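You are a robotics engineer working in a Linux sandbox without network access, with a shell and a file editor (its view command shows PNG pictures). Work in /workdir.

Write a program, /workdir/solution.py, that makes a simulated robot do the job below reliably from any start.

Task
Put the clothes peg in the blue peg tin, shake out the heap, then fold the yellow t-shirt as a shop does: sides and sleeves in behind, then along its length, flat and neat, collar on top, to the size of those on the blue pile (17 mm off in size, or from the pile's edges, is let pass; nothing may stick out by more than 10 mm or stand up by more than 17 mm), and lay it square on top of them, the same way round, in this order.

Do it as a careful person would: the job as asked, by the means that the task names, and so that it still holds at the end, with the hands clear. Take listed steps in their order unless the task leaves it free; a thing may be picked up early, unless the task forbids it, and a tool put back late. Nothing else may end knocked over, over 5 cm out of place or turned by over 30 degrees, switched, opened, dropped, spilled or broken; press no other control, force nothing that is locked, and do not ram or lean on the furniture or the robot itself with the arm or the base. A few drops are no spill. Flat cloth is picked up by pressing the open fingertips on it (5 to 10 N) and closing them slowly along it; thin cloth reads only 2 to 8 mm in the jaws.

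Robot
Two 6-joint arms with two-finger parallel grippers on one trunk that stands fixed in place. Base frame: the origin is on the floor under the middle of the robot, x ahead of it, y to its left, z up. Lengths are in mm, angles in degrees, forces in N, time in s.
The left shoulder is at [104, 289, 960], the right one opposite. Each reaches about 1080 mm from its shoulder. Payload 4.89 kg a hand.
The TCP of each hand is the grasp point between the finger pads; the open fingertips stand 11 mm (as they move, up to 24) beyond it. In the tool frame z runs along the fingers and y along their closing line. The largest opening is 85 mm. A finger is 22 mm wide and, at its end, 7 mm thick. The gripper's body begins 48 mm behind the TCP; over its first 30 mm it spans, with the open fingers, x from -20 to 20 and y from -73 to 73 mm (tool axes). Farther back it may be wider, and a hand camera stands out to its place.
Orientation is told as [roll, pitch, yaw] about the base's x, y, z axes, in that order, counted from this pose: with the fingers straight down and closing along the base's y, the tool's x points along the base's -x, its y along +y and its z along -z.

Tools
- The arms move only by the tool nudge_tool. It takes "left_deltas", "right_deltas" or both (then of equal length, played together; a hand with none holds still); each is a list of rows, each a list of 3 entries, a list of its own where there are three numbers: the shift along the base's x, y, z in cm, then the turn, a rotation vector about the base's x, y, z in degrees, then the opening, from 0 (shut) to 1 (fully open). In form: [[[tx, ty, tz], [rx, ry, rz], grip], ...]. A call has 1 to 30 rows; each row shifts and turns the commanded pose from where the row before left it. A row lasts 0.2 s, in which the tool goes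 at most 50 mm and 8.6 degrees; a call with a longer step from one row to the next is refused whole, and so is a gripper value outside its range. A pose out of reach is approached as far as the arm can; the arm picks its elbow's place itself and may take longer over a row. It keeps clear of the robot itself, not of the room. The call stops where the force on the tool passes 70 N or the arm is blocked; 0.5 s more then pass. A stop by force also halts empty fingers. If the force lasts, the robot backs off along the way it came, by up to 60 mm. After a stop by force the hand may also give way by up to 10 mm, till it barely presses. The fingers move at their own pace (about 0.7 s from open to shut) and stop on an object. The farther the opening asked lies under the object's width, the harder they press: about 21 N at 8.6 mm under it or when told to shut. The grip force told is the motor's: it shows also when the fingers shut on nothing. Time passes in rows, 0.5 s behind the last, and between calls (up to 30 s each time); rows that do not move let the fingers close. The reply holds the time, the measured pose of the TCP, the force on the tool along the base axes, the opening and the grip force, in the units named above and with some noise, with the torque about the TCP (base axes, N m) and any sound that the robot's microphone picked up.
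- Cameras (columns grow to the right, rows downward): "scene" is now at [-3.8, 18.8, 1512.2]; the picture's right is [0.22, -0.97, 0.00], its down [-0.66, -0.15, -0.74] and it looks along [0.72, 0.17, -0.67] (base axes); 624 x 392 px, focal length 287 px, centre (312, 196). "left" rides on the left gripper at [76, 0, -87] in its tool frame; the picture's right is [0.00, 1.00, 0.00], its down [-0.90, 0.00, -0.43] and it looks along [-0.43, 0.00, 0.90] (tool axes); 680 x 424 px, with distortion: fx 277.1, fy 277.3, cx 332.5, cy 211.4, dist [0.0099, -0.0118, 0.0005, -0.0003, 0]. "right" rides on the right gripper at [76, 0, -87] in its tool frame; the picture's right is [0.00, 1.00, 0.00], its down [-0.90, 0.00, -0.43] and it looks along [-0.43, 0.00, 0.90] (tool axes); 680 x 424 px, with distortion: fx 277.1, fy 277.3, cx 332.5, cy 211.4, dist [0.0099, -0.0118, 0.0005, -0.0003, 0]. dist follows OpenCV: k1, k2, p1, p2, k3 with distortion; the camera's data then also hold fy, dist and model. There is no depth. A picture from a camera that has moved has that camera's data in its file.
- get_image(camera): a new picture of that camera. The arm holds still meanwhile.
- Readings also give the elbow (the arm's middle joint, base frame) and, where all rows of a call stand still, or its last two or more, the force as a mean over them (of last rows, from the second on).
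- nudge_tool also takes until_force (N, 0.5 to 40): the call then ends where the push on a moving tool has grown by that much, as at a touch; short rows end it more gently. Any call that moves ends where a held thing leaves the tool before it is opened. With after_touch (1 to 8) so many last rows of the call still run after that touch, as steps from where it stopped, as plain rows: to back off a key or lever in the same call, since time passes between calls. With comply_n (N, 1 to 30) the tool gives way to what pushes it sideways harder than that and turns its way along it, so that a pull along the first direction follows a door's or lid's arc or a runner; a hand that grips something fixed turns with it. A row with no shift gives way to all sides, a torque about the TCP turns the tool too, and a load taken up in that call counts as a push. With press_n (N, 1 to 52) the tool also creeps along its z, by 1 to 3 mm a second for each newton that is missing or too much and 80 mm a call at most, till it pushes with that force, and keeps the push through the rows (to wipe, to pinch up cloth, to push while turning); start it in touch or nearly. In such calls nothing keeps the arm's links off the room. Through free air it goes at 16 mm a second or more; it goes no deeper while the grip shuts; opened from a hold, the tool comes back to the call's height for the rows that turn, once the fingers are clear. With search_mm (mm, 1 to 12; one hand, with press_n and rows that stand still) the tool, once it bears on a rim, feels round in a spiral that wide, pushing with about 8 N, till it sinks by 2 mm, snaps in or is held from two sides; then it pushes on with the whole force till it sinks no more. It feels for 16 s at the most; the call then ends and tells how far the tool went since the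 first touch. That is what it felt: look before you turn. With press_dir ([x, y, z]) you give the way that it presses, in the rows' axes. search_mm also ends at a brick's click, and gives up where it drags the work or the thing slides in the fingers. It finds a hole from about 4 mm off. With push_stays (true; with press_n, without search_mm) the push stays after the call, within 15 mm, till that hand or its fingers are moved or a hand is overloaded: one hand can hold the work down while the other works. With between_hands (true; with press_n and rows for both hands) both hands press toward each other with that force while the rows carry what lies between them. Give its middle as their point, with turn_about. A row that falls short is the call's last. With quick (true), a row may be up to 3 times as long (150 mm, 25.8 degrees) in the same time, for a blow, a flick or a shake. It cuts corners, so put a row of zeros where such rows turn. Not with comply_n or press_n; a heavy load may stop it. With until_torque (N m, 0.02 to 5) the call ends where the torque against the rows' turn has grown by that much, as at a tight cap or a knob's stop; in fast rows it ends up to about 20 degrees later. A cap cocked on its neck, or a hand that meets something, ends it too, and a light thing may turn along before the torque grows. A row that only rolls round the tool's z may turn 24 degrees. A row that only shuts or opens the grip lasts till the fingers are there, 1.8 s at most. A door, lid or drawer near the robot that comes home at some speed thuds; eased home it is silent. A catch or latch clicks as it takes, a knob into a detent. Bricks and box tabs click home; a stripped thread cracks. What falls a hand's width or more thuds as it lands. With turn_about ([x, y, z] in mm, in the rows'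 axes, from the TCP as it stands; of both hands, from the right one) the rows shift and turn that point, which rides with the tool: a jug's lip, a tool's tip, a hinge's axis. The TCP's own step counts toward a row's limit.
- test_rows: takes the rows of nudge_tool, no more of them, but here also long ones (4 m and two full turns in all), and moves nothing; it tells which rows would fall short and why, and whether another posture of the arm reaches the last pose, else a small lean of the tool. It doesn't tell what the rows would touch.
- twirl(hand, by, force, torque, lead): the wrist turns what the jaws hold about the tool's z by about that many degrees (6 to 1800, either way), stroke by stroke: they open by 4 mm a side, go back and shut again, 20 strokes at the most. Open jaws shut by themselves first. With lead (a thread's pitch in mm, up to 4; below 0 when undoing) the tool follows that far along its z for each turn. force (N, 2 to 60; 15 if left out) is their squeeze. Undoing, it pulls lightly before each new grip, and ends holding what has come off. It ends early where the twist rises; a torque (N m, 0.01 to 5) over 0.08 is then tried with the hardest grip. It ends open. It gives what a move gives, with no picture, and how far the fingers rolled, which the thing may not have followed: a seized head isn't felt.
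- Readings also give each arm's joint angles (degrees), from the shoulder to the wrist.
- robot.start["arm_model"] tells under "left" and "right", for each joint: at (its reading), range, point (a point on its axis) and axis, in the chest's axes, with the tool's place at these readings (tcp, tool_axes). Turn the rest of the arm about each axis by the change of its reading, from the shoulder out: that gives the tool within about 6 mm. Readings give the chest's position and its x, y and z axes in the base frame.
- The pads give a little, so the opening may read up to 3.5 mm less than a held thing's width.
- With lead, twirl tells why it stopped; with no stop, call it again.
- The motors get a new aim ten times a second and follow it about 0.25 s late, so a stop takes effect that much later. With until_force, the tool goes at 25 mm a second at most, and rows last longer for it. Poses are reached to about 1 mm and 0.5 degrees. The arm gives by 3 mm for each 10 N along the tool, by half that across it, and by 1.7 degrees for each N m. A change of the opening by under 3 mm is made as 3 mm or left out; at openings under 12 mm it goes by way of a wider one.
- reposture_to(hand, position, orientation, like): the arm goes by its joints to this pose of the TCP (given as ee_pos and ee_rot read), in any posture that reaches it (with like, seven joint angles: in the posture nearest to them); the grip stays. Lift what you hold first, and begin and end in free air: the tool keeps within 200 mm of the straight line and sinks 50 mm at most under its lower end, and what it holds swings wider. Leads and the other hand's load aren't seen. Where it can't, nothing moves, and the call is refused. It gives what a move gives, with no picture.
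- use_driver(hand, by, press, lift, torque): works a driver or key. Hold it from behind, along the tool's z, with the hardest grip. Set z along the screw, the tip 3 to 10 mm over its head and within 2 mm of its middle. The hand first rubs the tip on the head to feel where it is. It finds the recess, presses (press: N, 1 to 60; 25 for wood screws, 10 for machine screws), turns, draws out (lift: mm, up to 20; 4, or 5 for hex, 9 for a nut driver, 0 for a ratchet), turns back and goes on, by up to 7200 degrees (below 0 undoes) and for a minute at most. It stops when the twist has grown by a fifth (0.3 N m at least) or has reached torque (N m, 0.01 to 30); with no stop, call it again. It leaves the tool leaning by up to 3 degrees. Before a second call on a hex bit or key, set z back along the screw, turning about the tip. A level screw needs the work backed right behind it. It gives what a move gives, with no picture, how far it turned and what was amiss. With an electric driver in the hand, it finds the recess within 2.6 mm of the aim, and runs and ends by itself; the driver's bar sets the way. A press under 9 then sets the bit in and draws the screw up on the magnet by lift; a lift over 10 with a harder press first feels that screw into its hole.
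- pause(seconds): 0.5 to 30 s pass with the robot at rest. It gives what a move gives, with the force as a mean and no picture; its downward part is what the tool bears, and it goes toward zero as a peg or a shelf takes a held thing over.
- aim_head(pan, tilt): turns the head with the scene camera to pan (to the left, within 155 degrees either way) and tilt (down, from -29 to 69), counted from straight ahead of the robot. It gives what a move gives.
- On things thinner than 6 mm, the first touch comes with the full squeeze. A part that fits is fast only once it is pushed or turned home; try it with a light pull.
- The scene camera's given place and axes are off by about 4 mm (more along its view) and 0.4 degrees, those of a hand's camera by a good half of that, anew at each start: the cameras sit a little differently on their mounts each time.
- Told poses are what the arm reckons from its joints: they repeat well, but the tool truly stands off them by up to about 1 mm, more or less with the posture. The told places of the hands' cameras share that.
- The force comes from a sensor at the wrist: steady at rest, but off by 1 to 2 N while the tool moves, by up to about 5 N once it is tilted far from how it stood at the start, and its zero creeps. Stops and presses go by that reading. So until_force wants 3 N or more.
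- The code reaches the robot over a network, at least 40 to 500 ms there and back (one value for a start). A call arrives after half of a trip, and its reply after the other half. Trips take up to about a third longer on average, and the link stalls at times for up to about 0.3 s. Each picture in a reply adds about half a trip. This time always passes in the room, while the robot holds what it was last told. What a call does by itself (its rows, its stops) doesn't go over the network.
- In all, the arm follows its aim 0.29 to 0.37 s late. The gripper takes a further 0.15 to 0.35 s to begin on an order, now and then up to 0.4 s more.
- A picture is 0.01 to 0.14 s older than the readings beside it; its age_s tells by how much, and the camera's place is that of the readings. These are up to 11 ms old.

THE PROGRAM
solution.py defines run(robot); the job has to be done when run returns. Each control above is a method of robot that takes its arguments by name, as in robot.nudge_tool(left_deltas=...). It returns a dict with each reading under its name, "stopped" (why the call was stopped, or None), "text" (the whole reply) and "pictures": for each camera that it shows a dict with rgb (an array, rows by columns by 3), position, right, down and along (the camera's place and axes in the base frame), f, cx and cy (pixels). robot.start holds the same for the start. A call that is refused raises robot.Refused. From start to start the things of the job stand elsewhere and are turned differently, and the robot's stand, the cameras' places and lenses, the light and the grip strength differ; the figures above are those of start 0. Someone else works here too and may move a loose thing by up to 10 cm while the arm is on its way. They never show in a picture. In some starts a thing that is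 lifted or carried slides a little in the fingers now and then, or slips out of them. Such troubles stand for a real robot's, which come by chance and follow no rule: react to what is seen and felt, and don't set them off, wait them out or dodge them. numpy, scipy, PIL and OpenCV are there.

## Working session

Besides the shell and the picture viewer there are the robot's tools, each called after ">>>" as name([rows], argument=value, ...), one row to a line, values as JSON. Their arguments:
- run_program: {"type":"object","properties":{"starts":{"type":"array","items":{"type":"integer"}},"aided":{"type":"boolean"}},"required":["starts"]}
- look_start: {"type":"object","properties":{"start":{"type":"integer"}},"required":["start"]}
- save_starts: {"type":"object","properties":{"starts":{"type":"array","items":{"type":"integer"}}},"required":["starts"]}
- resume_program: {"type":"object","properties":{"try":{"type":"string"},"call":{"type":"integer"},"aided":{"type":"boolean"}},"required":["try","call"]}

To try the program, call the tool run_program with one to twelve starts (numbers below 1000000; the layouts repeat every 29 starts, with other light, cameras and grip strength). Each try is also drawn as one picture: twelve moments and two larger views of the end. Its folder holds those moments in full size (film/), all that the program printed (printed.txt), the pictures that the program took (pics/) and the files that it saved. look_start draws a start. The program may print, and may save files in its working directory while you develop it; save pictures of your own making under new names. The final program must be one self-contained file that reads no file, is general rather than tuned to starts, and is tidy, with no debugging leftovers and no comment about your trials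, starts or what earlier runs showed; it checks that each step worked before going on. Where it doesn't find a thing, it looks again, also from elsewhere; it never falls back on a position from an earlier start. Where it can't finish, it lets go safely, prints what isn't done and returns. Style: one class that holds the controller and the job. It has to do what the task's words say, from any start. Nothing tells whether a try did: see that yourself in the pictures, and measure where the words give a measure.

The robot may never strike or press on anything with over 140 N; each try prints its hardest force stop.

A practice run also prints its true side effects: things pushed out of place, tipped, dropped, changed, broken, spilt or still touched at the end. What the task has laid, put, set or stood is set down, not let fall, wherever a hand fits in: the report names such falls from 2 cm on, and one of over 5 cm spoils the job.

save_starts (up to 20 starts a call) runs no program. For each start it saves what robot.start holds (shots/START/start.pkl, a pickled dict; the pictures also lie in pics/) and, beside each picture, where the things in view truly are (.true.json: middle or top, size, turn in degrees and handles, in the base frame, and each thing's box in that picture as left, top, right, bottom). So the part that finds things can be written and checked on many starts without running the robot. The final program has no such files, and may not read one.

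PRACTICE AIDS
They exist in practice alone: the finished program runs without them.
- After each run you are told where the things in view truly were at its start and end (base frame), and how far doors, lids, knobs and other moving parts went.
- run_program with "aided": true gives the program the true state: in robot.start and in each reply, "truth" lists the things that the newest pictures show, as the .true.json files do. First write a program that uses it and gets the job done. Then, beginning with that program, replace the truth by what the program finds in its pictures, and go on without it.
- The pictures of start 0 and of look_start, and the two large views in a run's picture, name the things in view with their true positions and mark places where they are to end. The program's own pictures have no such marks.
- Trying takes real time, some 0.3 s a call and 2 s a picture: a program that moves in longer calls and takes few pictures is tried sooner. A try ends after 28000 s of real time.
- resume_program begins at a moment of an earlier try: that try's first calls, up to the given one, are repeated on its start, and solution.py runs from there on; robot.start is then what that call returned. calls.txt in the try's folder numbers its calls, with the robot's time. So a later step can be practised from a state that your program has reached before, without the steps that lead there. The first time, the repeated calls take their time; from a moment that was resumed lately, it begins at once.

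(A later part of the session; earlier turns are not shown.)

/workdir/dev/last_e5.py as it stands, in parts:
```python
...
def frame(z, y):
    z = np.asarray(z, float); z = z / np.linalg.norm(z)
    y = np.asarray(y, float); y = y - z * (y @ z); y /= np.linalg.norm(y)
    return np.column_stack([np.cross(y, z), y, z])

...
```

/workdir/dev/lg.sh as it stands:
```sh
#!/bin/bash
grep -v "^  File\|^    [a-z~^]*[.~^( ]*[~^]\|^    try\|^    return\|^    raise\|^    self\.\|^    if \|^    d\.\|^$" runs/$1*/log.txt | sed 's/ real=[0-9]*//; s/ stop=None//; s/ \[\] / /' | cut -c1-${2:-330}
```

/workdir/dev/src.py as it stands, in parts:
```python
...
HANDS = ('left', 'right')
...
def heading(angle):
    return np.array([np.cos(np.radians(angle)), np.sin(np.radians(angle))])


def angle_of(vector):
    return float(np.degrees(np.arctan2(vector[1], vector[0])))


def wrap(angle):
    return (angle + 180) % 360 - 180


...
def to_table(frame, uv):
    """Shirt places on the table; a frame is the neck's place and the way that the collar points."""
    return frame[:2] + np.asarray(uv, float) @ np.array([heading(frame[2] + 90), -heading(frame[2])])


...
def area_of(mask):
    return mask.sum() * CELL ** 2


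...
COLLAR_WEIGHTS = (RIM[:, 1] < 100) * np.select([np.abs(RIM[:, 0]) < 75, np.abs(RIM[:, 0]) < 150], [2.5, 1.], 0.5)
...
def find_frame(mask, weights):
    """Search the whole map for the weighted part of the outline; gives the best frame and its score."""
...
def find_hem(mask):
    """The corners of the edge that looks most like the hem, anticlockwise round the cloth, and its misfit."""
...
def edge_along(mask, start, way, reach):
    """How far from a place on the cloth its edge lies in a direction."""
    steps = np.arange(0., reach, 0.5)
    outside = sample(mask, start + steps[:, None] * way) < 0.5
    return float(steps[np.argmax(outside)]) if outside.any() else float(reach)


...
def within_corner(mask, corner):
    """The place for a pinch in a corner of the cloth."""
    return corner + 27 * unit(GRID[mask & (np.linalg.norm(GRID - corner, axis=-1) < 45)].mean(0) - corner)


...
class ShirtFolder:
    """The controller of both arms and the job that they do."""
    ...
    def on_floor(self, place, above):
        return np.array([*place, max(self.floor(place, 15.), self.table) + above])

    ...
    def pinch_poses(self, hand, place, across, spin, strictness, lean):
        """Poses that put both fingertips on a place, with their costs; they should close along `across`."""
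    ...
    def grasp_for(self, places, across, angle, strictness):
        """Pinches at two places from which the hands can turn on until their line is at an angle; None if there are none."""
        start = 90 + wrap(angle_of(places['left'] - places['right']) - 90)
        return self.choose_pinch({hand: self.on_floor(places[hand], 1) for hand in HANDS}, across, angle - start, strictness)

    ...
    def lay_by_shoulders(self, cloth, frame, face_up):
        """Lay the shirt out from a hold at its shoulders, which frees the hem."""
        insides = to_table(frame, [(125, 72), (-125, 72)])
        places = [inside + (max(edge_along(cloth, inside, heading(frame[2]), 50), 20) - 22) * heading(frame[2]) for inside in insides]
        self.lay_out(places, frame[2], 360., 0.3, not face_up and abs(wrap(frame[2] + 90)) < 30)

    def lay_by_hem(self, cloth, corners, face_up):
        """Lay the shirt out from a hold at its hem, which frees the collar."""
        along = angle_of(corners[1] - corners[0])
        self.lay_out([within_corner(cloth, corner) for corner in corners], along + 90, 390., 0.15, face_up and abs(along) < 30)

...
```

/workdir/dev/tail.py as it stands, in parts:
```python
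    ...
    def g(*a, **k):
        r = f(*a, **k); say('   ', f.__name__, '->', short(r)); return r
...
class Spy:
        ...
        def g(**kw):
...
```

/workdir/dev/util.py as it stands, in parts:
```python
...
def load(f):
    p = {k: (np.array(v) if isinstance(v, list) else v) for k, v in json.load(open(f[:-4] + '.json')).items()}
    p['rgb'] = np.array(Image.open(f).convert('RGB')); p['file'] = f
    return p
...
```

View /workdir/dev/v.png

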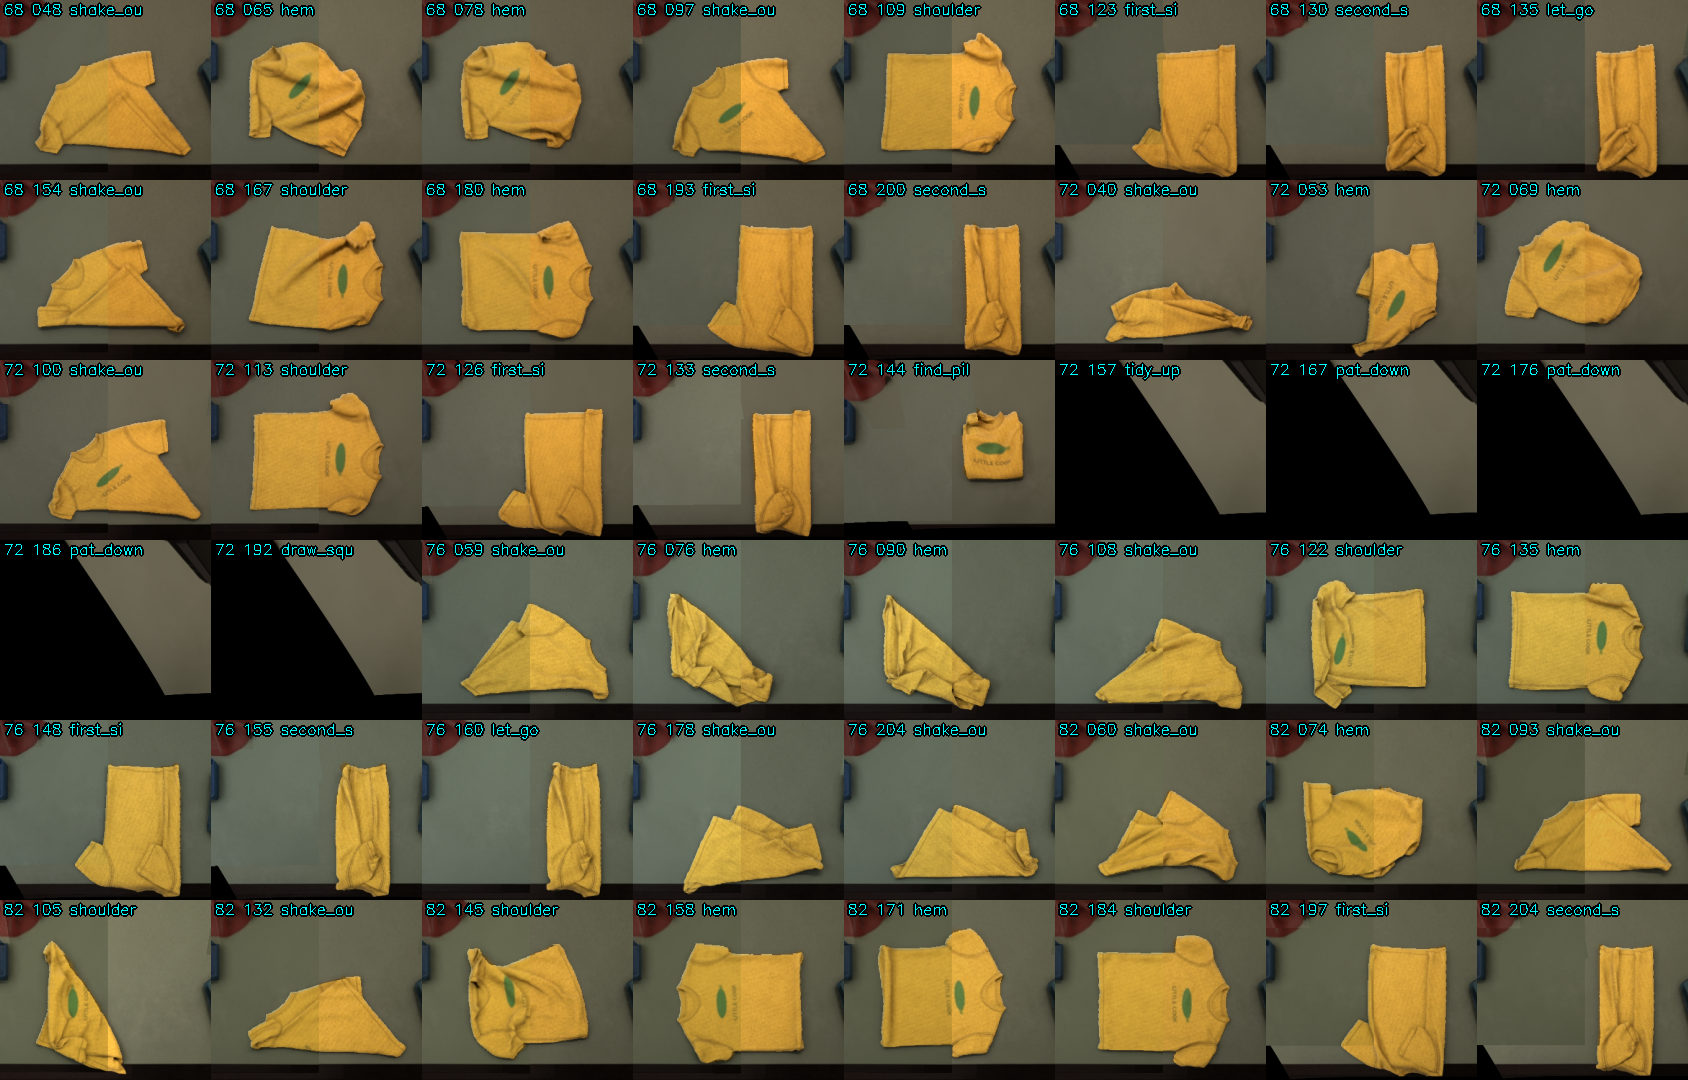

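```bash
cd /workdir && cat dev/util.py | head -40; ls dev/*.py | tr '\n' ' '; sed -n 1,30p dev/t30.py
```

```text
import json, glob, numpy as np, cv2
from PIL import Image
def load(f):
    p = {k: (np.array(v) if isinstance(v, list) else v) for k, v in json.load(open(f[:-4] + '.json')).items()}
    p['rgb'] = np.array(Image.open(f).convert('RGB')); p['file'] = f
    return p
def save(a, f='dev/v.png'): Image.fromarray(np.ascontiguousarray(a)).save(f)
def grid(ims, cols):
    h = max(i.shape[0] for i in ims); w = max(i.shape[1] for i in ims)
    S = np.zeros((h * ((len(ims) + cols - 1) // cols), w * cols, 3), np.uint8)
    for k, i in enumerate(ims): S[h * (k // cols):h * (k // cols) + i.shape[0], w * (k % cols):w * (k % cols) + i.shape[1]] = i
    return S
def label(a, t):
    a = np.ascontiguousarray(a); cv2.putText(a, str(t), (3, 14), cv2.FONT_HERSHEY_SIMPLEX, 0.5, (0, 0, 0), 3); cv2.putText(a, str(t), (3, 14), cv2.FONT_HERSHEY_SIMPLEX, 0.5, (0, 255, 255), 1); return a
dev/base.py dev/build.py dev/col.py dev/crop.py dev/dry.py dev/e1.py dev/e2.py dev/e3.py dev/e4.py dev/e5.py dev/ev.py dev/last_e5.py dev/list.py dev/looks.py dev/mock.py dev/p1.py dev/pk.py dev/seq.py dev/sheet.py dev/sn.py dev/src.py dev/src_v1.py dev/src_v2.py dev/src_v3.py dev/src_v4.py dev/src_v5.py dev/src_v6.py dev/src_v7.py dev/src_v8.py dev/src_v9.py dev/st.py dev/stg.py dev/t1.py dev/t10.py dev/t11.py dev/t12.py dev/t13.py dev/t14.py dev/t15.py dev/t16.py dev/t17.py dev/t18.py dev/t19.py dev/t2.py dev/t20.py dev/t21.py dev/t22.py dev/t23.py dev/t24.py dev/t25.py dev/t26.py dev/t27.py dev/t3.py dev/t30.py dev/t31.py dev/t32.py dev/t33.py dev/t34.py dev/t35.py dev/t36.py dev/t37.py dev/t38.py dev/t4.py dev/t5.py dev/t6.py dev/t7.py dev/t8.py dev/t9.py dev/tail.py dev/util.py dev/variant.py dev/vw.py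 dev/x1.py dev/x10.py dev/x11.py dev/x12.py dev/x2.py dev/x3.py dev/x4.py dev/x5.py dev/x6.py dev/x7.py dev/x8.py dev/x9.py dev/xb.py dev/xdry.py import sys,re; sys.path.insert(0,'/workdir')
exec(open('dev/util.py').read()); exec(open('dev/src.py').read())
for d in sorted(glob.glob(f'runs/{sys.argv[1]}_start*'), key=lambda f: int(re.search(r'start(\d+)', f)[1])):
    log = open(d + '/log.txt').read()
    truths = [(int(m[1]), eval(m[2])) for m in re.finditer(r"TRUTH (\d+) \{.*?\} (\{.*\})", log)]
    for f in sorted(glob.glob(d + '/look_*.npz')):
        z=np.load(f); st = str(z['stage']); n = int(f[-7:-4])
        if not re.search('lay_by', st): continue
        cloth, motif = z['cloth'], z['motif']
        corners, misfit = find_hem(cloth)
        if corners is None or area_of(motif) < 1100: continue
        middle = GRID[largest(motif)].mean(0)
        angle = angle_of(middle - corners.mean(0))
        if abs(wrap(angle + 90)) > 40: continue
        guess = np.array([*to_table(np.array([*middle, angle]), -PRINT), angle])
        frame, score = refine_frame(signed_distance(cloth), guess, SHOULDER_WEIGHTS)
        hem = np.abs(to_shirt(frame, corners)) - HEM
        pr = to_shirt(frame, middle) - PRINT
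        why = 'M' * (misfit >= 6.5) + 'S' * (score <= .62) + 'H' * (not (np.abs(hem) < (30, 24)).all()) + 'P' * (not (np.abs(pr) < 16).all())
        t = [x for k, x in truths if k <= n][-1]
        key = [k for k in t if 'corner' in k][0]
        th = np.abs(to_shirt(frame, np.array(t[key])[:2, :2])) - HEM
        print(d.split('start')[1], n, st[7:10], f'{why:4s} mis {misfit:.1f} sc {score:.2f} hem', hem.round().astype(int).tolist(), 'pr', pr.round().astype(int), 'true', th.round().astype(int).tolist(), [round(c[2]) for c in t[key][:2]], [v for k, v in t.items() if 'open' in k or 'spread' in k])
```

```bash
cd /workdir && sed -n 1,60p dev/mock.py; sed -n 1,80p dev/tail.py | cut -c1-220
```

```text
import sys, os, pickle, time
sys.path.insert(0, '/workdir'); os.makedirs('/tmp/m', exist_ok=True)
import numpy as np, cv2
import solution as S
from solution import *
os.chdir('/tmp/m')
def clip(poly, n, c):
    out = []
    for a, b in zip(poly, np.roll(poly, -1, 0)):
        da, db = a @ n - c, b @ n - c
        if da <= 0: out.append(a)
        if da * db < 0: out.append(a + (b - a) * da / (da - db))
    return np.array(out)
def fold(polys, n, c):
    n = np.array(n, float); out = []
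    for p in polys:
        a, b = clip(p, n, c), clip(p, -n, -c)
        if len(a): out.append(a)
        if len(b): out.append(b - 2 * (b @ n - c)[:, None] * n)
    return out
def rect(c, w, l, a): return to_table(np.array([*c, a]), np.array([(-w, -l), (w, -l), (w, l), (-w, l)]) / 2)
class Fake:
    class Refused(Exception): pass
    def __init__(s, start, pile):
        s.start = pickle.load(open(f'/workdir/shots/{start}/start.pkl', 'rb')); s.r = dict(s.start); s.t = 0
        s.R = {h: Rotation.from_euler('xyz', s.r[h + '_ee_rot'], degrees=True).as_matrix() @ DOWN for h in HANDS}
        s.P = {h: np.array(s.r[h + '_ee_pos']) for h in HANDS}; s.g = {h: 1 for h in HANDS}
        s.peg = (np.array([850., 420]), -30); s.pile = pile; s.inpeg = False
        s.frame = np.array([810., 40, 0]); s.polys = [np.array([(-70, -70), (70, -80), (90, -20), (150, -20), (150, 30), (70, 70), (-70, 70.)])]; s.front = False; s.hangprint = True; s.z = 744
        s.F = ShirtFolder(s)
    def aim_head(s, **k): return s.r
    def nudge_tool(s, **k):
        s.r = dict(s.r); s.r['stopped'] = None; s.r['text'] = ''
        for h in HANDS:
            rows = k.get(h + '_deltas', [])
            assert len(rows) <= 30
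            for d, rv, g in rows:
                m = 3 if k.get('quick') else 1
                assert np.linalg.norm(d) <= 5 * m and np.linalg.norm(rv) <= 8.6 * m and 0 <= g <= 1, (d, rv, g)
                s.P[h] = s.P[h] + 10 * np.array(d); s.R[h] = Rotation.from_rotvec(rv, degrees=True).as_matrix() @ s.R[h]
                tip = s.P[h] + 24 * s.R[h][:, 2]
                if g == 0 and s.g[h] > 0 and np.linalg.norm(tip[:2] - s.peg[0]) < 10 and tip[2] < 750 and s.peg[0][1] < 500: s.inpeg = True
                if g > 0 and s.inpeg: s.inpeg = False; s.peg = (tip[:2], 0)
                s.g[h] = g
                if 'until_force' in k and tip[2] < 739: s.r['stopped'] = 'touch'; break
                assert tip[2] > 737 or tip[0] < 593 or s.g[h] == 1 and tip[0] < 612, tip
                s.r[h + '_ee_pos'] = s.P[h].tolist(); s.r[h + '_ee_rot'] = Rotation.from_matrix(s.R[h] @ DOWN).as_euler('xyz', degrees=True).tolist()
                s.F.reading = s.r; sp = s.F.balls(h, s.F.measured(h, 0), 0)[2][0]
                if sp < 8: print('SPARE', h, round(sp), np.round(tip), list(k))
            s.r[h + '_ee_pos'] = np.round(s.P[h], 1).tolist(); s.r[h + '_ee_rot'] = Rotation.from_matrix(s.R[h] @ DOWN).as_euler('xyz', degrees=True).tolist()
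            s.r[h + '_opening'] = 85 * s.g[h] or (15 if s.inpeg else 4)
        s.t += 0.9 + 0.2 * max(len(v) for a, v in k.items() if 'deltas' in a); s.r['time_s'] = s.t
        return s.r
    def get_image(s, camera):
        p = dict(s.start['pictures'][camera]); s.t += .4
        if camera != 'scene':
            R = s.R[camera]; p.update(position=s.P[camera] + R @ [76, 0, -87], right=R @ [0, 1, 0], down=R @ unit([-.9, 0, -.43]), along=R @ unit([-.43, 0, .9]))
        else: p.update(right=np.array([0, -1., 0]), down=np.array([-.47, 0, -.883]), along=np.array([.883, 0, -.47]))
        im = np.zeros_like(p['rgb']); im[:] = (40, 30, 30)
        def draw(P, z, c):


# ---------------------------------------------------------------- development only
import re, time, pickle, traceback
STARTS = __STARTS__
def say(*a):
    with open('log.txt', 'a') as f: print(*a, file=f)
def short(v):
    if isinstance(v, np.ndarray): return np.round(v, 1).tolist() if v.size < 12 else '#'
    if isinstance(v, dict): return {k: short(x) for k, x in v.items()} if 'rgb' not in v else 'pic'
    if isinstance(v, (list, tuple)): return [short(x) for x in v]
    if isinstance(v, (float, np.floating)): return round(float(v), 2)
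    return v
def traced(f):
    def g(*a, **k):
        r = f(*a, **k); say('   ', f.__name__, '->', short(r)); return r
    return g
find_frame = traced(find_frame); find_hem = traced(find_hem)
class Spy:
    def __init__(self, robot): self._r = robot; self.n = 0; self.t0 = time.time(); self.shirt = None; self.t = 0
    def __getattr__(self, k):
        f = getattr(self._r, k)
        if k in ('start', 'Refused'): return f
        def g(**kw):
            r = f(**kw); self.n += 1
            for t in r.get('truth') or []:
                if k == 'get_image' and kw['camera'] != 'scene' and t['name'] == 'yellow t-shirt' and t != self.shirt and t['top_z'] < 900:
                    self.shirt = t; say('    TRUTH', self.n, kw, {a: b for a, b in t.items() if a not in ('name', 'box', 'centre')})
            if k == 'nudge_tool':
                self.t = r['time_s']
                note = ' | '.join(l for l in r['text'].split('\n') if not re.match(r'(time_s|left_|right_|chest|head|left joints|right joints)', l))
                say(f"n={self.n} t={r['time_s']:.1f} real={time.time()-self.t0:.0f} rows={[len(v) for a, v in kw.items() if 'deltas' in a]} {[a for a in kw if 'deltas' not in a]} stop={r['stopped']}",
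                    *[f"{h[0].upper()} {r[h+'_ee_pos']} F{r[h+'_wrist_force']} o={r[h+'_opening']}" for h in HANDS], note[:200])
            return r
        return g
class Dev(ShirtFolder):
    limit = 480
    def send(self, poses, grips, **k):
        if self.robot.t > self.limit: raise TimeoutError
        gap = self.clearance({**self.pose, **poses}, {h: max(grips.get(h, [self.grip[h]])) for h in HANDS}).min()
        if gap < 11: say('    GAP', round(gap))
        try: return super().send(poses, grips, **k)
        finally:
            for h in poses:
                e = np.linalg.norm(self.measured(h, 0)[:3] - poses[h][-1][:3])
                if e > 6 and not k: say('    LAG', h, round(e))
    def expect(self, flaw, *measures):
        say('    EXPECT', flaw, [(short(np.min(v)), short(np.max(v))) if np.ndim(v) else short(v) for v, _, _ in measures])
        return super().expect(flaw, *measures)
    def trace_relief(self, surface, sure, pictures):
        pickle.dump((pictures, self.pile), open(f'relief_{self.robot.n:03d}.pkl', 'wb'))
        say('    RELIEF med %.0f rise %.0f sure %.2f' % (np.median(surface[sure]) - 782, surface[sure].max() - np.median(surface[sure]), sure.mean()))
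    def snap(self):
        for c in self.snaps: self.picture(c)
    snaps = ()
    def pictures_from(self, places):
        self.pics = super().pictures_from(places); return self.pics
    def look(self, *a, **k):
        r = super().look(*a, **k)
        ims = [lay_on_map(p, p['rgb'], self.table + a[0]) for p in self.pics]
        im = np.where((ims[0][1] & ((GRID[..., 1] > 170) | ~ims[-1][1]))[..., None], ims[0][0], ims[-1][0])
        np.savez_compressed(f'look_{self.robot.n:03d}.npz', cloth=r[0], motif=r[1], im=im.astype(np.uint8), stage=self.stage)
        return r
def staged(name):
    f = getattr(ShirtFolder, name)
    def g(self, *a, **k):
        say('==', name, short(a), short(k), 't=%d' % self.robot.t)
        if not name.startswith('see_'): self.stage = name
        try:
            r = f(self, *a, **k)
            if name.startswith('see_'): say('    ->', short(r))
            if name == 'find_pile': say('    ->', short(self.pile))
            return r
        except RuntimeError as e:
            say('   ERROR', name, e)
            pass
            raise
    setattr(Dev, name, g)
for n in __STAGES__: staged(n)
for n in __TRACED__: setattr(Dev, n, traced(getattr(ShirtFolder, n)))
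```

```bash
cd /workdir && cat > dev/t39.py <<'EOF'
import sys,re,pickle; sys.path.insert(0,'/workdir')
exec(open('dev/util.py').read()); exec(open(sys.argv[1]).read())
class R: pass
r = R(); r.start = pickle.load(open('shots/0/start.pkl','rb'))
F = ShirtFolder(r); F.edge = 590.; F.pile = np.array([850., -330, 0]); F.pose = {'left': np.array([695, 310, 1110, 0, -6, 0.]), 'right': np.array([660, 30, 1110, 0, -6, 0.])}
class Got(Exception): pass
def pinch(poses, *a):
    raise Got(poses)
F.pinch = pinch
for d in sorted(glob.glob('runs/03[458]_start*')):
    try: log = open(d + '/log.txt').read()
    except: continue
    for m in re.finditer(r"== (lay_by_\w+) [^\n]*\n(?:[^\n=]*\n)*?   ERROR lay_by_\w+ the cloth is out of reach", log):
        n = int(re.findall(r'\nn=(\d+)', log[:m.start()])[-1])
        f = [f for f in sorted(glob.glob(d + '/look_*.npz')) if int(f[-7:-4]) >= n][0]
        z = np.load(f); cloth, motif = z['cloth'], z['motif']
        corners, misfit = find_hem(cloth); frame, score = find_frame(cloth, COLLAR_WEIGHTS)
        if m[1] == 'lay_by_hem': places = [within_corner(cloth, c) for c in corners]; fn = lambda: F.lay_by_hem(cloth, corners, area_of(motif) > 900)
        else: places = to_table(frame, [(125, 65), (-125, 65)]); fn = lambda: F.lay_by_shoulders(cloth, frame, area_of(motif) > 900)
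        try: fn()
        except Got as g: res = g.args[0]
        print(f[5:], m[1][7:], 'mis %.1f sc %.2f' % (misfit, score), np.round(places).astype(int).tolist(), res and {h: np.round(p).astype(int).tolist() for h, p in res.items()})
EOF
python dev/t39.py dev/src.py
```

```text
035_start52/look_112.npz hem mis 3.0 sc 0.42 [[596, 133], [846, 24]] None
035_start52/look_116.npz hem mis 3.4 sc 0.43 [[596, 134], [845, 25]] None
038_start68/look_048.npz shoulders mis 9.3 sc 0.84 [[747, 352], [907, 160]] None
038_start72/look_053.npz shoulders mis 9.8 sc 0.60 [[742, -10], [591, 190]] None
038_start72/look_069.npz shoulders mis 11.3 sc 0.60 [[707, 400], [933, 292]] None
038_start72/look_073.npz hem mis 11.0 sc 0.59 [[887, 361], [704, 404]] None
038_start72/look_077.npz hem mis 11.3 sc 0.59 [[886, 362], [704, 404]] None
038_start76/look_059.npz shoulders mis 7.6 sc 0.73 [[830, 67], [609, -51]] None
038_start76/look_178.npz hem mis 9.7 sc 0.44 [[783, 247], [585, 334]] None
038_start76/look_182.npz hem mis 9.8 sc 0.44 [[784, 247], [586, 334]] None
038_start82/look_105.npz hem mis 7.4 sc 0.47 [[669, 377], [576, 134]] None
038_start82/look_109.npz hem mis 7.1 sc 0.45 [[669, 377], [576, 135]] None
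```

```bash
cd /workdir && cat > dev/t40.py <<'EOF'
import re,glob
import numpy as np
rows=[]
for d in sorted(glob.glob('runs/0[23]*_start*')):
    try: log=open(d+'/log.txt').read()
    except: continue
    ev=[]; mis=sc=None
    for l in log.split('\n'):
        m=re.match(r'\s+find_hem -> .*, ([\d.]+|inf)\]$', l)
        if m: mis=float(m[1])
        m=re.match(r'\s+find_frame -> .*, ([\d.]+)\]$', l)
        if m: sc=float(m[1])
        m=re.match(r'== (shake_out|lay_by_hem|lay_by_shoulders|fold_first_side) .* t=(\d+)', l)
        if m: ev.append([m[1], int(m[2]), mis, sc, False])
        if re.match(r'\s+ERROR lay_by_\w+ the cloth is out', l) and ev: ev[-1][4]=True
    for i,e in enumerate(ev):
        if e[0]=='lay_by_hem' and not e[4] and e[2] and e[2]>=6.5:
            nxt=[x for x in ev[i+1:] if not x[4]][:4]
            rows.append((e[2], d[5:], e[3], ' '.join(x[0].replace('lay_by_','')[:4]+'(%.0f,%.2f)'%(min(x[2] or 0,99),x[3] or 0) for x in nxt), ev[i-1][0][:11] + '!'*ev[i-1][4]))
for r in sorted(rows): print(*r)
EOF
python dev/t40.py | cut -c1-150
```

```text
6.58 026_start5 0.44 shou(10,0.61) hem(3,0.55) shake_out
6.61 035_start33 0.44 shou(7,0.63) hem(3,0.59) shou(4,0.84) shake_out
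6.83 026_start7 0.43 shou(5,0.71) fold(3,0.71) shake_out
6.84 035_start40 0.43 hem(3,0.79) shou(5,0.79) fold(5,0.79) shake_out
7.01 035_start41 0.43 shou(8,0.72) hem(4,0.64) hem(4,0.57) shake_out
7.12 032_start1 0.47 shak(9,0.52) shou(10,0.84) shou(13,0.79) hem(3,0.88) lay_by_hem
7.21 032_start25 0.49 shou(2,0.89) hem(5,0.54) shou(7,0.74) hem(4,0.74) shake_out
7.34 032_start27 0.44 shou(7,0.78) fold(4,0.78) shak(13,0.43) hem(8,0.44) lay_by_shou
7.35 032_start1 0.5 hem(7,0.47) shak(9,0.52) shou(10,0.84) shou(13,0.79) shake_out
7.38 035_start34 0.5 hem(5,0.71) fold(6,0.71) shake_out
7.47 032_start19 0.42 fold(4,0.42) shake_out
7.5 038_start76 0.72 hem(11,0.55) shak(9,0.49) shou(10,0.67) hem(2,0.45) lay_by_shou!
7.58 026_start3 0.45 hem(10,0.57) shou(3,0.89) hem(3,0.83) fold(3,0.83) shake_out
7.61 032_start27 0.43 hem(11,0.48) shak(23,0.59) shake_out
7.76 038_start68 0.49 shak(15,0.54) shou(11,0.82) fold(3,0.82) shak(99,0.41) lay_by_hem
7.87 032_start27 0.44 shou(6,0.66) hem(2,0.51) shou(12,0.75) fold(2,0.75) shake_out
8.02 026_start21 0.44 shak(16,0.47) shake_out
8.05 035_start44 0.47 shou(10,0.81) shak(20,0.50) hem(11,0.45) hem(2,0.45) lay_by_hem
8.08 026_start12 0.45 shak(20,0.50) shou(11,0.79) hem(8,0.81) shou(15,0.79) lay_by_shou
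8.2 038_start82 0.49 hem(5,0.88) shou(7,0.89) fold(2,0.89) lay_by_shou
8.21 035_start36 0.54 fold(5,0.54) shak(99,0.47) hem(5,0.60) hem(4,0.53) lay_by_shou
8.22 026_start12 0.81 shou(15,0.79) hem(6,0.81) shou(8,0.81) hem(3,0.77) lay_by_shou
8.27 032_start10 0.54 hem(4,0.45) fold(3,0.45) shak(99,0.43) hem(9,0.54) shake_out
8.36 026_start1 0.44 shou(10,0.71) shake_out
8.38 035_start37 0.44 hem(6,0.49) shake_out
8.46 035_start44 0.51 hem(8,0.47) shou(10,0.81) shak(20,0.50) hem(11,0.45) shake_out
8.5 038_start82 0.52 shak(18,0.57) shou(11,0.80) shak(8,0.46) shou(9,0.75) shake_out
8.72 032_start15 0.46 hem(4,0.68) shou(5,0.85) hem(6,0.82) shou(7,0.84) shake_out
8.88 032_start10 0.54  shake_out
9.07 032_start3 0.56 shou(3,0.76) hem(2,0.82) fold(4,0.82) shake_out
9.23 038_start72 0.6 shak(11,0.59) shou(9,0.86) fold(3,0.86) lay_by_shou!
9.45 032_start15 0.5 shak(99,0.49) hem(9,0.46) hem(4,0.68) shou(5,0.85) lay_by_hem
9.58 026_start0 0.83 shak(20,0.52) shou(10,0.66) hem(4,0.55) shou(5,0.62) lay_by_shou!
9.7 038_start68 0.83 hem(8,0.49) shak(15,0.54) shou(11,0.82) fold(3,0.82) lay_by_shou!
9.95 026_start3 0.54 hem(5,0.51) shak(21,0.52) shou(11,0.74) hem(4,0.77) shake_out
9.99 026_start3 0.57 shou(3,0.89) hem(3,0.83) fold(3,0.83) shak(99,0.32) lay_by_hem
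10.01 032_start20 0.55 shou(9,0.83) hem(5,0.59) fold(4,0.59) shak(99,0.42) lay_by_hem
10.15 026_start11 0.58  lay_by_hem
10.47 032_start20 0.55 hem(10,0.55) shou(9,0.83) hem(5,0.59) fold(4,0.59) shake_out
10.52 038_start76 0.55 shak(9,0.49) shou(10,0.67) hem(2,0.45) fold(3,0.45) lay_by_hem
10.94 032_start20 0.56 shou(6,0.87) hem(2,0.48) shake_out
11.09 032_start23 0.54 shak(99,0.44) shak(13,0.47) shak(7,0.37) shak(38,0.38) shake_out
11.09 032_start27 0.48 shak(23,0.59) lay_by_hem
11.12 035_start44 0.45 hem(2,0.45) shou(5,0.69) hem(2,0.55) shou(3,0.71) shake_out
11.58 032_start15 0.47 hem(9,0.50) shak(99,0.49) hem(9,0.46) hem(4,0.68) shake_out
11.7 035_start40 0.47 hem(5,0.56) shak(6,0.55) hem(7,0.43) hem(3,0.79) shake_out
11.91 026_start11 0.4 hem(10,0.58) shake_out
11.93 038_start72 0.53 hem(9,0.60) shak(11,0.59) shou(9,0.86) fold(3,0.86) shake_out
12.18 026_start6 0.46  shake_out
```

```bash
cd /workdir && cat > dev/t41.py <<'EOF'
import sys,re,pickle; sys.path.insert(0,'/workdir')
exec(open('dev/util.py').read()); exec(open('dev/src.py').read())
class R: pass
r = R(); r.start = pickle.load(open('shots/0/start.pkl','rb'))
F = ShirtFolder(r); F.edge = 590.; F.pile = np.array([850., -330, 0]); F.pose = {'left': np.array([695, 310, 1110, 0, -6, 0.]), 'right': np.array([660, 30, 1110, 0, -6, 0.])}
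for f in ['038_start68/look_048.npz', '038_start68/look_097.npz', '038_start76/look_059.npz', '038_start72/look_069.npz', '038_start72/look_100.npz']:
    z = np.load('runs/' + f); cloth = z['cloth']; frame, score = find_frame(cloth, COLLAR_WEIGHTS)
    print(f, frame.round())
    for us in ((125, 125), (125, 105), (105, 125), (105, 105), (145, 125), (125, 145), (145, 145)):
        insides = to_table(frame, [(us[0], 72), (-us[1], 72)])
        places = [inside + (max(edge_along(cloth, inside, heading(frame[2]), 50), 20) - 22) * heading(frame[2]) for inside in insides]
        places = sorted(places, key=lambda place: -place @ (0.6, 1))
        out = []
        for pl in (places, places[::-1]):
            res = F.grasp_for(dict(zip(HANDS, pl)), frame[2], 0., 0.3)
            start = 90 + wrap(angle_of(pl[0] - pl[1]) - 90)
            out.append((res and [np.round(p[3:]).astype(int).tolist() for p in res.values()], [len(F.pinch_poses(h, F.on_floor(p, 1), frame[2], -start, .3, (0, 0))[1]) for h, p in zip(HANDS, pl)]))
        print('   ', us, np.round(places).astype(int).tolist(), out)
EOF
python dev/t41.py
```

```text
038_start68/look_048.npz [877. 298.  40.]
    (125, 125) [[751, 355], [912, 164]] [(None, [45, 0]), (None, [45, 0])]
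    (125, 105) [[751, 355], [904, 184]] [(None, [45, 0]), (None, [45, 0])]
    (105, 125) [[772, 347], [912, 164]] [(None, [45, 0]), (None, [45, 0])]
    (105, 105) [[772, 347], [904, 184]] [(None, [45, 0]), (None, [45, 0])]
    (145, 125) [[731, 365], [912, 164]] [(None, [45, 0]), (None, [45, 0])]
    (125, 145) [[751, 355], [918, 144]] [([[130, 0, 0], [40, -28, -23]], [45, 1]), (None, [45, 0])]
    (145, 145) [[731, 365], [918, 144]] [([[130, 0, 0], [40, -28, -23]], [45, 1]), (None, [45, 0])]
038_start68/look_097.npz [869. 287.  39.]
    (125, 125) [[742, 345], [900, 151]] [([[129, 0, 0], [54, -21, -29]], [45, 3]), ([[-51, 0, 0], [54, -21, -29]], [45, 5])]
    (125, 105) [[742, 345], [896, 174]] [([[129, 0, 0], [54, -21, -29]], [45, 2]), ([[-51, 0, 0], [54, -21, -29]], [45, 5])]
    (105, 125) [[762, 335], [900, 151]] [([[129, 0, 0], [54, -21, -29]], [45, 3]), ([[-51, 0, 0], [54, -21, -29]], [45, 1])]
    (105, 105) [[762, 335], [896, 174]] [([[129, 0, 0], [54, -21, -29]], [45, 2]), ([[-51, 3, -3], [54, -21, -29]], [45, 1])]
    (145, 125) [[723, 355], [900, 151]] [([[129, 0, 0], [54, -21, -29]], [45, 3]), ([[-51, 0, 0], [69, -13, -34]], [45, 6])]
    (125, 145) [[742, 345], [906, 130]] [([[129, 0, 0], [69, -13, -34]], [45, 7]), ([[-51, 0, 0], [69, -13, -34]], [45, 5])]
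    (145, 145) [[723, 355], [906, 130]] [([[129, 0, 0], [69, -13, -34]], [45, 7]), ([[-51, -3, 3], [69, -13, -34]], [45, 6])]
038_start76/look_059.npz [750. -50. -62.]
    (125, 125) [[833, 60], [605, -43]] [(None, [45, 45]), (None, [45, 45])]
    (125, 105) [[833, 60], [637, -60]] [([[28, 0, 0], [28, 0, 0]], [45, 45]), (None, [45, 45])]
    (105, 125) [[820, 43], [605, -43]] [(None, [45, 45]), (None, [45, 45])]
    (105, 105) [[820, 43], [637, -60]] [([[28, 0, 0], [28, 0, 0]], [45, 45]), ([[43, -6, -5], [133, 8, -9]], [45, 45])]
    (145, 125) [[848, 76], [605, -43]] [(None, [45, 45]), (None, [45, 28])]
    (125, 145) [[833, 60], [588, -53]] [(None, [45, 45]), (None, [45, 45])]
    (145, 145) [[848, 76], [588, -53]] [(None, [45, 45]), (None, [45, 28])]
038_start72/look_069.npz [848. 405.  65.]
    (125, 125) [[934, 294], [711, 407]] [(None, [45, 0]), (None, [45, 0])]
    (125, 105) [[922, 316], [711, 407]] [(None, [45, 0]), (None, [45, 0])]
    (105, 125) [[934, 294], [731, 403]] [(None, [45, 0]), (None, [45, 0])]
    (105, 105) [[922, 316], [731, 403]] [(None, [45, 0]), (None, [45, 0])]
    (145, 125) [[934, 294], [690, 409]] [(None, [45, 0]), (None, [45, 0])]
    (125, 145) [[950, 280], [711, 407]] [(None, [45, 0]), (None, [45, 0])]
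    (145, 145) [[950, 280], [690, 409]] [(None, [45, 0]), (None, [45, 0])]
038_start72/look_100.npz [853. 249.  38.]
    (125, 125) [[731, 312], [886, 115]] [([[128, 0, 0], [173, -32, 4]], [45, 17]), ([[-52, 0, 0], [53, -22, -29]], [45, 25])]
    (125, 105) [[731, 312], [880, 136]] [([[128, 0, 0], [68, -10, -26]], [45, 15]), ([[-52, 0, 0], [53, -19, -26]], [45, 25])]
    (105, 125) [[748, 300], [886, 115]] [([[128, 0, 0], [173, -32, 4]], [45, 17]), ([[-52, 0, 0], [53, -22, -29]], [45, 22])]
    (105, 105) [[748, 300], [880, 136]] [([[128, 0, 0], [68, -10, -26]], [45, 15]), ([[-52, 2, -3], [53, -22, -29]], [45, 22])]
    (145, 125) [[711, 321], [886, 115]] [([[128, 0, 0], [173, -32, 4]], [45, 17]), ([[-52, 0, 0], [68, -13, -33]], [45, 31])]
    (125, 145) [[731, 312], [892, 95]] [([[128, 0, 0], [173, -28, 3]], [45, 23]), ([[-52, -2, 3], [53, -22, -29]], [45, 25])]
    (145, 145) [[711, 321], [892, 95]] [([[128, 0, 0], [173, -28, 3]], [45, 23]), ([[-52, 0, 0], [68, -13, -33]], [45, 31])]
```

```bash
cd /workdir && for s in 59 76 61 78 79 64 71 72 74 82 85 68; do echo "--- $s"; awk '/== fold_second_side/{p=1; print substr($0,1,120)} /== see_strip/{p=0} p && /^n=/{print substr($0,1,190)} p && /choose_pinch/{print substr($0,1,200)}' runs/038_start$s/log.txt | tail -6 | sed 's/real=[0-9]* //; s/stop=None//'; done
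```

```text
--- 59
== fold_second_side ['#', [545.0, 29.9, 177.9]] {} t=459
    choose_pinch -> {'left': [971.0, 144.2, 744.1, -2.1, -20.0, 0.7], 'right': [686.5, 249.3, 744.1, 27.9, -17.7, -9.4]}
n=184 t=464.0 rows=[11, 11] []  L [961.6, 144.2, 767.8] F[-0.9, 0.0, 2.4] o=34.5 R [677.8, 244.7, 767.5] F[-2.1, 0.1, 2.3] o=34.0 
n=185 t=467.3 rows=[3, 3] ['press_n', 'press_dir']  L [962.2, 143.6, 768.7] F[-1.7, -1.2, 7.5] o=3.2 R [678.1, 244.5, 768.4] F[-2.5, -0.1, 6.9] o=2.5 
n=186 t=471.6 rows=[16, 16] []  L [951.6, 90.2, 775.5] F[-0.5, 0.1, 0.6] o=3.2 R [660.2, 3.5, 783.3] F[-2.3, 0.4, 0.6] o=2.5 
n=187 t=474.0 rows=[4, 4] []  L [951.5, 54.4, 817.4] F[-0.7, -0.5, -0.2] o=21.2 R [659.6, -32.6, 824.5] F[-2.7, -0.2, -0.2] o=21.2 
--- 76
== fold_second_side ['#', [537.4, 27.9, 179.9]] {} t=333
    choose_pinch -> {'left': [967.4, 154.0, 744.1, -0.1, -20.0, 0.0], 'right': [675.3, 254.2, 744.1, 29.9, -17.3, -10.0]}
n=149 t=337.6 rows=[11, 11] []  L [958.2, 153.4, 767.5] F[-0.9, 0.9, 1.2] o=34.0 R [667.4, 250.0, 768.2] F[-1.0, -1.1, 4.1] o=34.0 
n=150 t=343.8 rows=[3, 3] ['press_n', 'press_dir']  L [959.0, 153.4, 768.3] F[-1.1, -1.0, 6.9] o=5.2 R [667.5, 250.6, 768.8] F[-1.2, 0.5, 6.8] o=3.6 
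n=151 t=347.8 rows=[16, 16] []  L [950.3, 104.6, 774.7] F[-1.1, 0.5, 0.0] o=3.6 R [657.2, 2.4, 783.1] F[-0.3, -0.2, 0.8] o=3.6 
n=152 t=350.0 rows=[4, 4] []  L [949.8, 68.5, 815.7] F[-0.7, 0.6, -0.2] o=21.6 R [657.1, -33.1, 824.5] F[-0.2, -0.4, -0.4] o=21.6 
--- 61
== fold_second_side ['#', [551.3, 24.7, 180.3]] {} t=137
    choose_pinch -> {'left': [979.5, 152.0, 744.1, 0.3, -20.0, -0.1], 'right': [691.2, 256.2, 744.7, 30.3, -20.7, -12.1]}
n=68 t=140.9 rows=[11, 11] []  L [969.3, 152.3, 768.0] F[-0.4, -0.1, 0.3] o=34.6 R [683.2, 250.6, 768.1] F[-0.2, -0.1, 3.1] o=34.6 
n=69 t=144.6 rows=[3, 3] ['press_n', 'press_dir']  L [969.7, 152.0, 768.1] F[-1.0, -1.3, 7.1] o=3.2 R [683.5, 251.1, 768.6] F[0.4, -0.5, 6.2] o=2.5 
n=70 t=148.8 rows=[16, 16] []  L [962.3, 105.6, 775.2] F[-0.6, 0.5, 0.4] o=3.2 R [674.6, -3.3, 782.8] F[0.6, 0.9, -0.3] o=2.5 
n=71 t=150.8 rows=[4, 4] []  L [962.1, 69.9, 816.7] F[0.1, -0.3, -0.8] o=21.2 R [674.2, -39.3, 824.4] F[0.2, 0.3, -0.5] o=21.6 
--- 78
== fold_second_side ['#', [545.4, 29.7, 179.1]] {} t=274
    choose_pinch -> {'left': [977.0, 152.1, 744.7, -0.9, -24.0, 0.4], 'right': [682.8, 257.7, 744.7, 29.1, -21.0, -11.7]}
n=106 t=279.5 rows=[11, 11] []  L [966.4, 150.9, 767.6] F[1.2, -0.5, 1.8] o=34.7 R [674.1, 251.8, 768.2] F[-1.4, -1.1, 4.7] o=34.0 
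n=107 t=286.0 rows=[3, 3] ['press_n', 'press_dir']  L [967.0, 150.4, 768.4] F[-0.2, -2.0, 7.0] o=5.4 R [673.8, 251.9, 768.9] F[-1.2, -0.1, 6.3] o=3.1 
n=108 t=290.3 rows=[16, 16] []  L [957.7, 98.6, 775.3] F[1.1, -0.4, 1.2] o=3.7 R [661.6, 0.0, 784.4] F[-0.7, -0.4, 1.8] o=3.1 
n=109 t=293.4 rows=[4, 4] []  L [957.6, 63.8, 816.4] F[1.2, 0.1, -0.4] o=21.8 R [661.3, -35.7, 825.2] F[-1.3, -0.9, 1.4] o=21.1 
--- 79
== fold_second_side ['#', [539.3, 28.9, 179.8]] {} t=306
    choose_pinch -> {'left': [977.2, 132.0, 744.7, -0.2, -24.0, 0.1], 'right': [705.6, 236.0, 745.2, 14.8, -27.1, -7.2]}
n=128 t=311.3 rows=[11, 11] []  L [966.2, 132.0, 767.9] F[-0.7, 0.2, 2.5] o=34.1 R [694.5, 231.8, 768.0] F[0.3, -1.6, 3.6] o=34.3 
n=129 t=317.7 rows=[3, 3] ['press_n', 'press_dir']  L [966.5, 132.1, 768.5] F[-0.5, 0.3, 7.5] o=6.0 R [694.4, 232.0, 768.8] F[1.5, -0.6, 6.7] o=4.4 
n=130 t=321.5 rows=[14, 14] []  L [959.1, 126.9, 776.0] F[-0.5, -0.1, 0.4] o=3.9 R [686.6, 21.1, 783.0] F[-0.2, -1.3, 0.4] o=3.9 
n=131 t=323.9 rows=[4, 4] []  L [959.3, 90.7, 817.6] F[-1.2, -0.4, 0.4] o=20.8 R [685.8, -15.9, 824.3] F[0.1, -0.7, 0.1] o=20.8 
--- 64
== fold_second_side ['#', [529.2, 32.5, 179.9]] {} t=177
    choose_pinch -> {'left': [959.4, 172.0, 744.1, -0.1, -20.0, 0.0], 'right': [675.9, 258.1, 744.7, 14.9, -23.2, -6.2]}
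n=79 t=182.1 rows=[11, 11] []  L [950.1, 172.3, 767.5] F[0.3, 0.3, 2.5] o=34.3 R [666.3, 254.5, 767.9] F[-0.3, 0.5, 3.8] o=34.3 
n=80 t=184.9 rows=[3, 3] ['press_n', 'press_dir']  L [950.1, 171.6, 768.3] F[-0.1, -1.1, 6.7] o=2.9 R [666.6, 254.1, 768.0] F[-0.9, -1.3, 6.7] o=2.9 
n=81 t=189.1 rows=[16, 16] []  L [943.3, 96.0, 775.1] F[0.4, 0.7, 0.6] o=2.9 R [656.5, 7.0, 783.9] F[-0.4, 0.0, 0.7] o=2.9 
n=82 t=191.3 rows=[4, 4] []  L [942.8, 59.8, 817.7] F[0.3, 0.4, -0.3] o=21.6 R [656.6, -29.1, 826.4] F[-0.8, 0.3, 0.9] o=21.6 
--- 71
== fold_second_side ['#', [536.4, 31.2, 180.3]] {} t=141
    choose_pinch -> {'left': [961.5, 174.0, 744.1, 0.3, -20.0, -0.1], 'right': [676.0, 258.3, 744.7, 15.3, -23.2, -6.3]}
n=67 t=145.6 rows=[11, 11] []  L [951.6, 174.5, 768.1] F[-0.2, 0.0, 1.8] o=34.1 R [665.5, 255.3, 768.1] F[-1.0, 0.9, 3.2] o=34.1 
n=68 t=148.6 rows=[3, 3] ['press_n', 'press_dir']  L [951.9, 174.1, 767.2] F[-0.9, 0.2, 6.3] o=2.9 R [665.8, 255.4, 768.6] F[-0.8, 1.2, 7.0] o=2.9 
n=69 t=153.4 rows=[16, 16] []  L [944.4, 96.8, 776.7] F[-0.3, 0.8, 1.9] o=2.9 R [658.8, 5.8, 783.4] F[-0.3, 0.5, 0.7] o=2.9 
n=70 t=155.6 rows=[4, 4] []  L [944.5, 59.9, 818.2] F[-0.6, 0.3, 0.5] o=21.6 R [658.3, -30.1, 825.2] F[-0.9, 0.2, -0.5] o=20.8 
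--- 72
== fold_second_side ['#', [521.0, 28.7, 180.0]] {} t=290
    choose_pinch -> {'left': [937.7, 170.0, 743.5, 0.0, -16.0, -0.0], 'right': [646.4, 248.2, 743.5, 15.0, -15.5, -4.1]}
n=127 t=294.4 rows=[11, 11] []  L [928.6, 170.2, 767.3] F[-0.6, 0.6, 1.7] o=33.6 R [639.2, 245.3, 767.7] F[0.2, 0.8, 2.0] o=34.1 
n=128 t=300.8 rows=[3, 3] ['press_n', 'press_dir']  L [929.2, 169.0, 768.1] F[-0.6, -1.2, 7.1] o=4.1 R [639.4, 245.2, 768.3] F[0.0, 1.3, 7.0] o=4.1 
n=129 t=304.9 rows=[16, 16] []  L [922.0, 92.9, 776.8] F[-1.1, 0.7, 0.3] o=4.1 R [628.2, 9.3, 783.2] F[0.5, 1.3, -0.5] o=4.1 
n=130 t=307.2 rows=[4, 4] []  L [922.0, 56.4, 818.1] F[-0.6, 0.6, -0.5] o=20.9 R [627.5, -27.2, 824.9] F[0.9, 1.0, 0.0] o=20.9 
--- 74
== fold_second_side ['#', [528.7, 31.8, 179.9]] {} t=192
    choose_pinch -> {'left': [953.4, 170.0, 744.1, -0.1, -20.0, 0.0], 'right': [658.1, 256.1, 744.1, 14.9, -19.3, -5.1]}
n=81 t=196.6 rows=[11, 11] []  L [945.4, 170.8, 767.1] F[-0.1, 0.4, 1.9] o=34.4 R [648.7, 254.8, 767.7] F[-0.1, 0.7, 2.6] o=33.9 
n=82 t=203.0 rows=[3, 3] ['press_n', 'press_dir']  L [945.3, 169.6, 767.7] F[-0.2, -1.2, 6.8] o=5.9 R [648.6, 255.0, 768.5] F[0.1, 0.9, 7.2] o=2.8 
n=83 t=207.3 rows=[16, 16] []  L [936.5, 97.3, 775.8] F[-0.3, 0.0, 0.7] o=3.1 R [639.6, 7.3, 783.6] F[1.1, 0.5, 0.1] o=2.8 
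n=84 t=209.7 rows=[4, 4] []  L [936.5, 61.4, 816.4] F[0.1, 0.1, 0.2] o=21.3 R [639.4, -29.3, 824.8] F[1.1, -0.5, -0.7] o=20.7 
--- 82
== fold_second_side ['#', [532.6, 34.2, 178.8]] {} t=447
    choose_pinch -> {'left': [964.9, 166.1, 744.7, -1.2, -24.0, 0.5], 'right': [675.4, 251.6, 744.7, 13.8, -23.3, -5.7]}
n=198 t=451.0 rows=[11, 11] []  L [954.4, 166.3, 767.9] F[-1.1, 0.9, 1.1] o=34.0 R [664.7, 248.4, 767.7] F[-0.3, -0.9, 2.0] o=34.5 
n=199 t=457.2 rows=[3, 3] ['press_n', 'press_dir']  L [954.7, 165.5, 768.1] F[-1.2, -0.7, 6.0] o=4.4 R [664.4, 249.4, 768.3] F[-0.1, 0.9, 6.2] o=3.2 
n=200 t=461.3 rows=[16, 16] []  L [944.8, 90.2, 774.8] F[-0.6, 1.2, 1.2] o=4.4 R [652.4, 10.4, 783.0] F[0.6, -0.2, -0.5] o=2.8 
n=201 t=463.4 rows=[4, 4] []  L [944.7, 53.2, 816.8] F[-1.5, 0.4, 0.1] o=21.6 R [652.6, -26.3, 824.7] F[0.1, -0.3, -1.3] o=20.7 
--- 85
== fold_second_side ['#', [529.0, 27.8, 178.9]] {} t=181
    choose_pinch -> {'left': [961.2, 160.1, 744.1, -1.1, -20.0, 0.4], 'right': [669.7, 245.7, 744.1, 13.9, -19.4, -4.8]}
n=79 t=184.9 rows=[11, 11] []  L [951.7, 160.5, 767.7] F[0.3, -0.7, 0.5] o=34.3 R [660.7, 242.8, 767.9] F[-1.8, -0.4, 4.0] o=34.0 
n=80 t=188.0 rows=[3, 3] ['press_n', 'press_dir']  L [952.5, 159.6, 767.8] F[-0.9, -1.7, 7.4] o=4.4 R [660.7, 242.8, 768.7] F[-2.0, 1.4, 6.9] o=2.7 
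n=81 t=192.0 rows=[16, 16] []  L [942.8, 85.1, 775.3] F[0.2, -0.3, 0.9] o=4.4 R [646.7, 5.4, 783.2] F[-1.6, 0.7, 0.3] o=2.7 
n=82 t=194.1 rows=[4, 4] []  L [941.9, 48.9, 816.8] F[0.1, -0.5, -0.5] o=21.1 R [646.9, -30.9, 824.6] F[-2.0, 0.5, -0.2] o=21.8 
--- 68
== fold_second_side ['#', [535.5, 27.3, 180.4]] {} t=440
    choose_pinch -> {'left': [965.3, 155.8, 744.1, -14.6, -19.4, 5.0], 'right': [676.3, 254.4, 744.1, 15.4, -19.3, -5.3]}
n=194 t=443.9 rows=[11, 11] []  L [956.1, 156.8, 768.1] F[0.4, 0.3, 2.0] o=34.4 R [667.3, 250.7, 767.2] F[-1.7, -0.3, 3.5] o=34.4 
n=195 t=446.1 rows=[3, 3] ['press_n', 'press_dir']  L [956.4, 156.2, 768.5] F[-1.0, -0.7, 7.6] o=2.8 R [667.6, 251.3, 767.9] F[-0.5, 0.7, 7.2] o=2.8 
n=196 t=450.1 rows=[16, 16] []  L [948.8, 109.6, 776.0] F[-0.3, -0.1, 0.9] o=2.8 R [659.4, 2.3, 784.4] F[-1.2, 0.1, 2.1] o=2.8 
n=197 t=452.2 rows=[4, 4] []  L [949.0, 73.8, 817.3] F[-0.2, 0.2, 0.6] o=20.8 R [659.5, -34.1, 826.3] F[-1.4, -0.4, 2.5] o=20.8 
```

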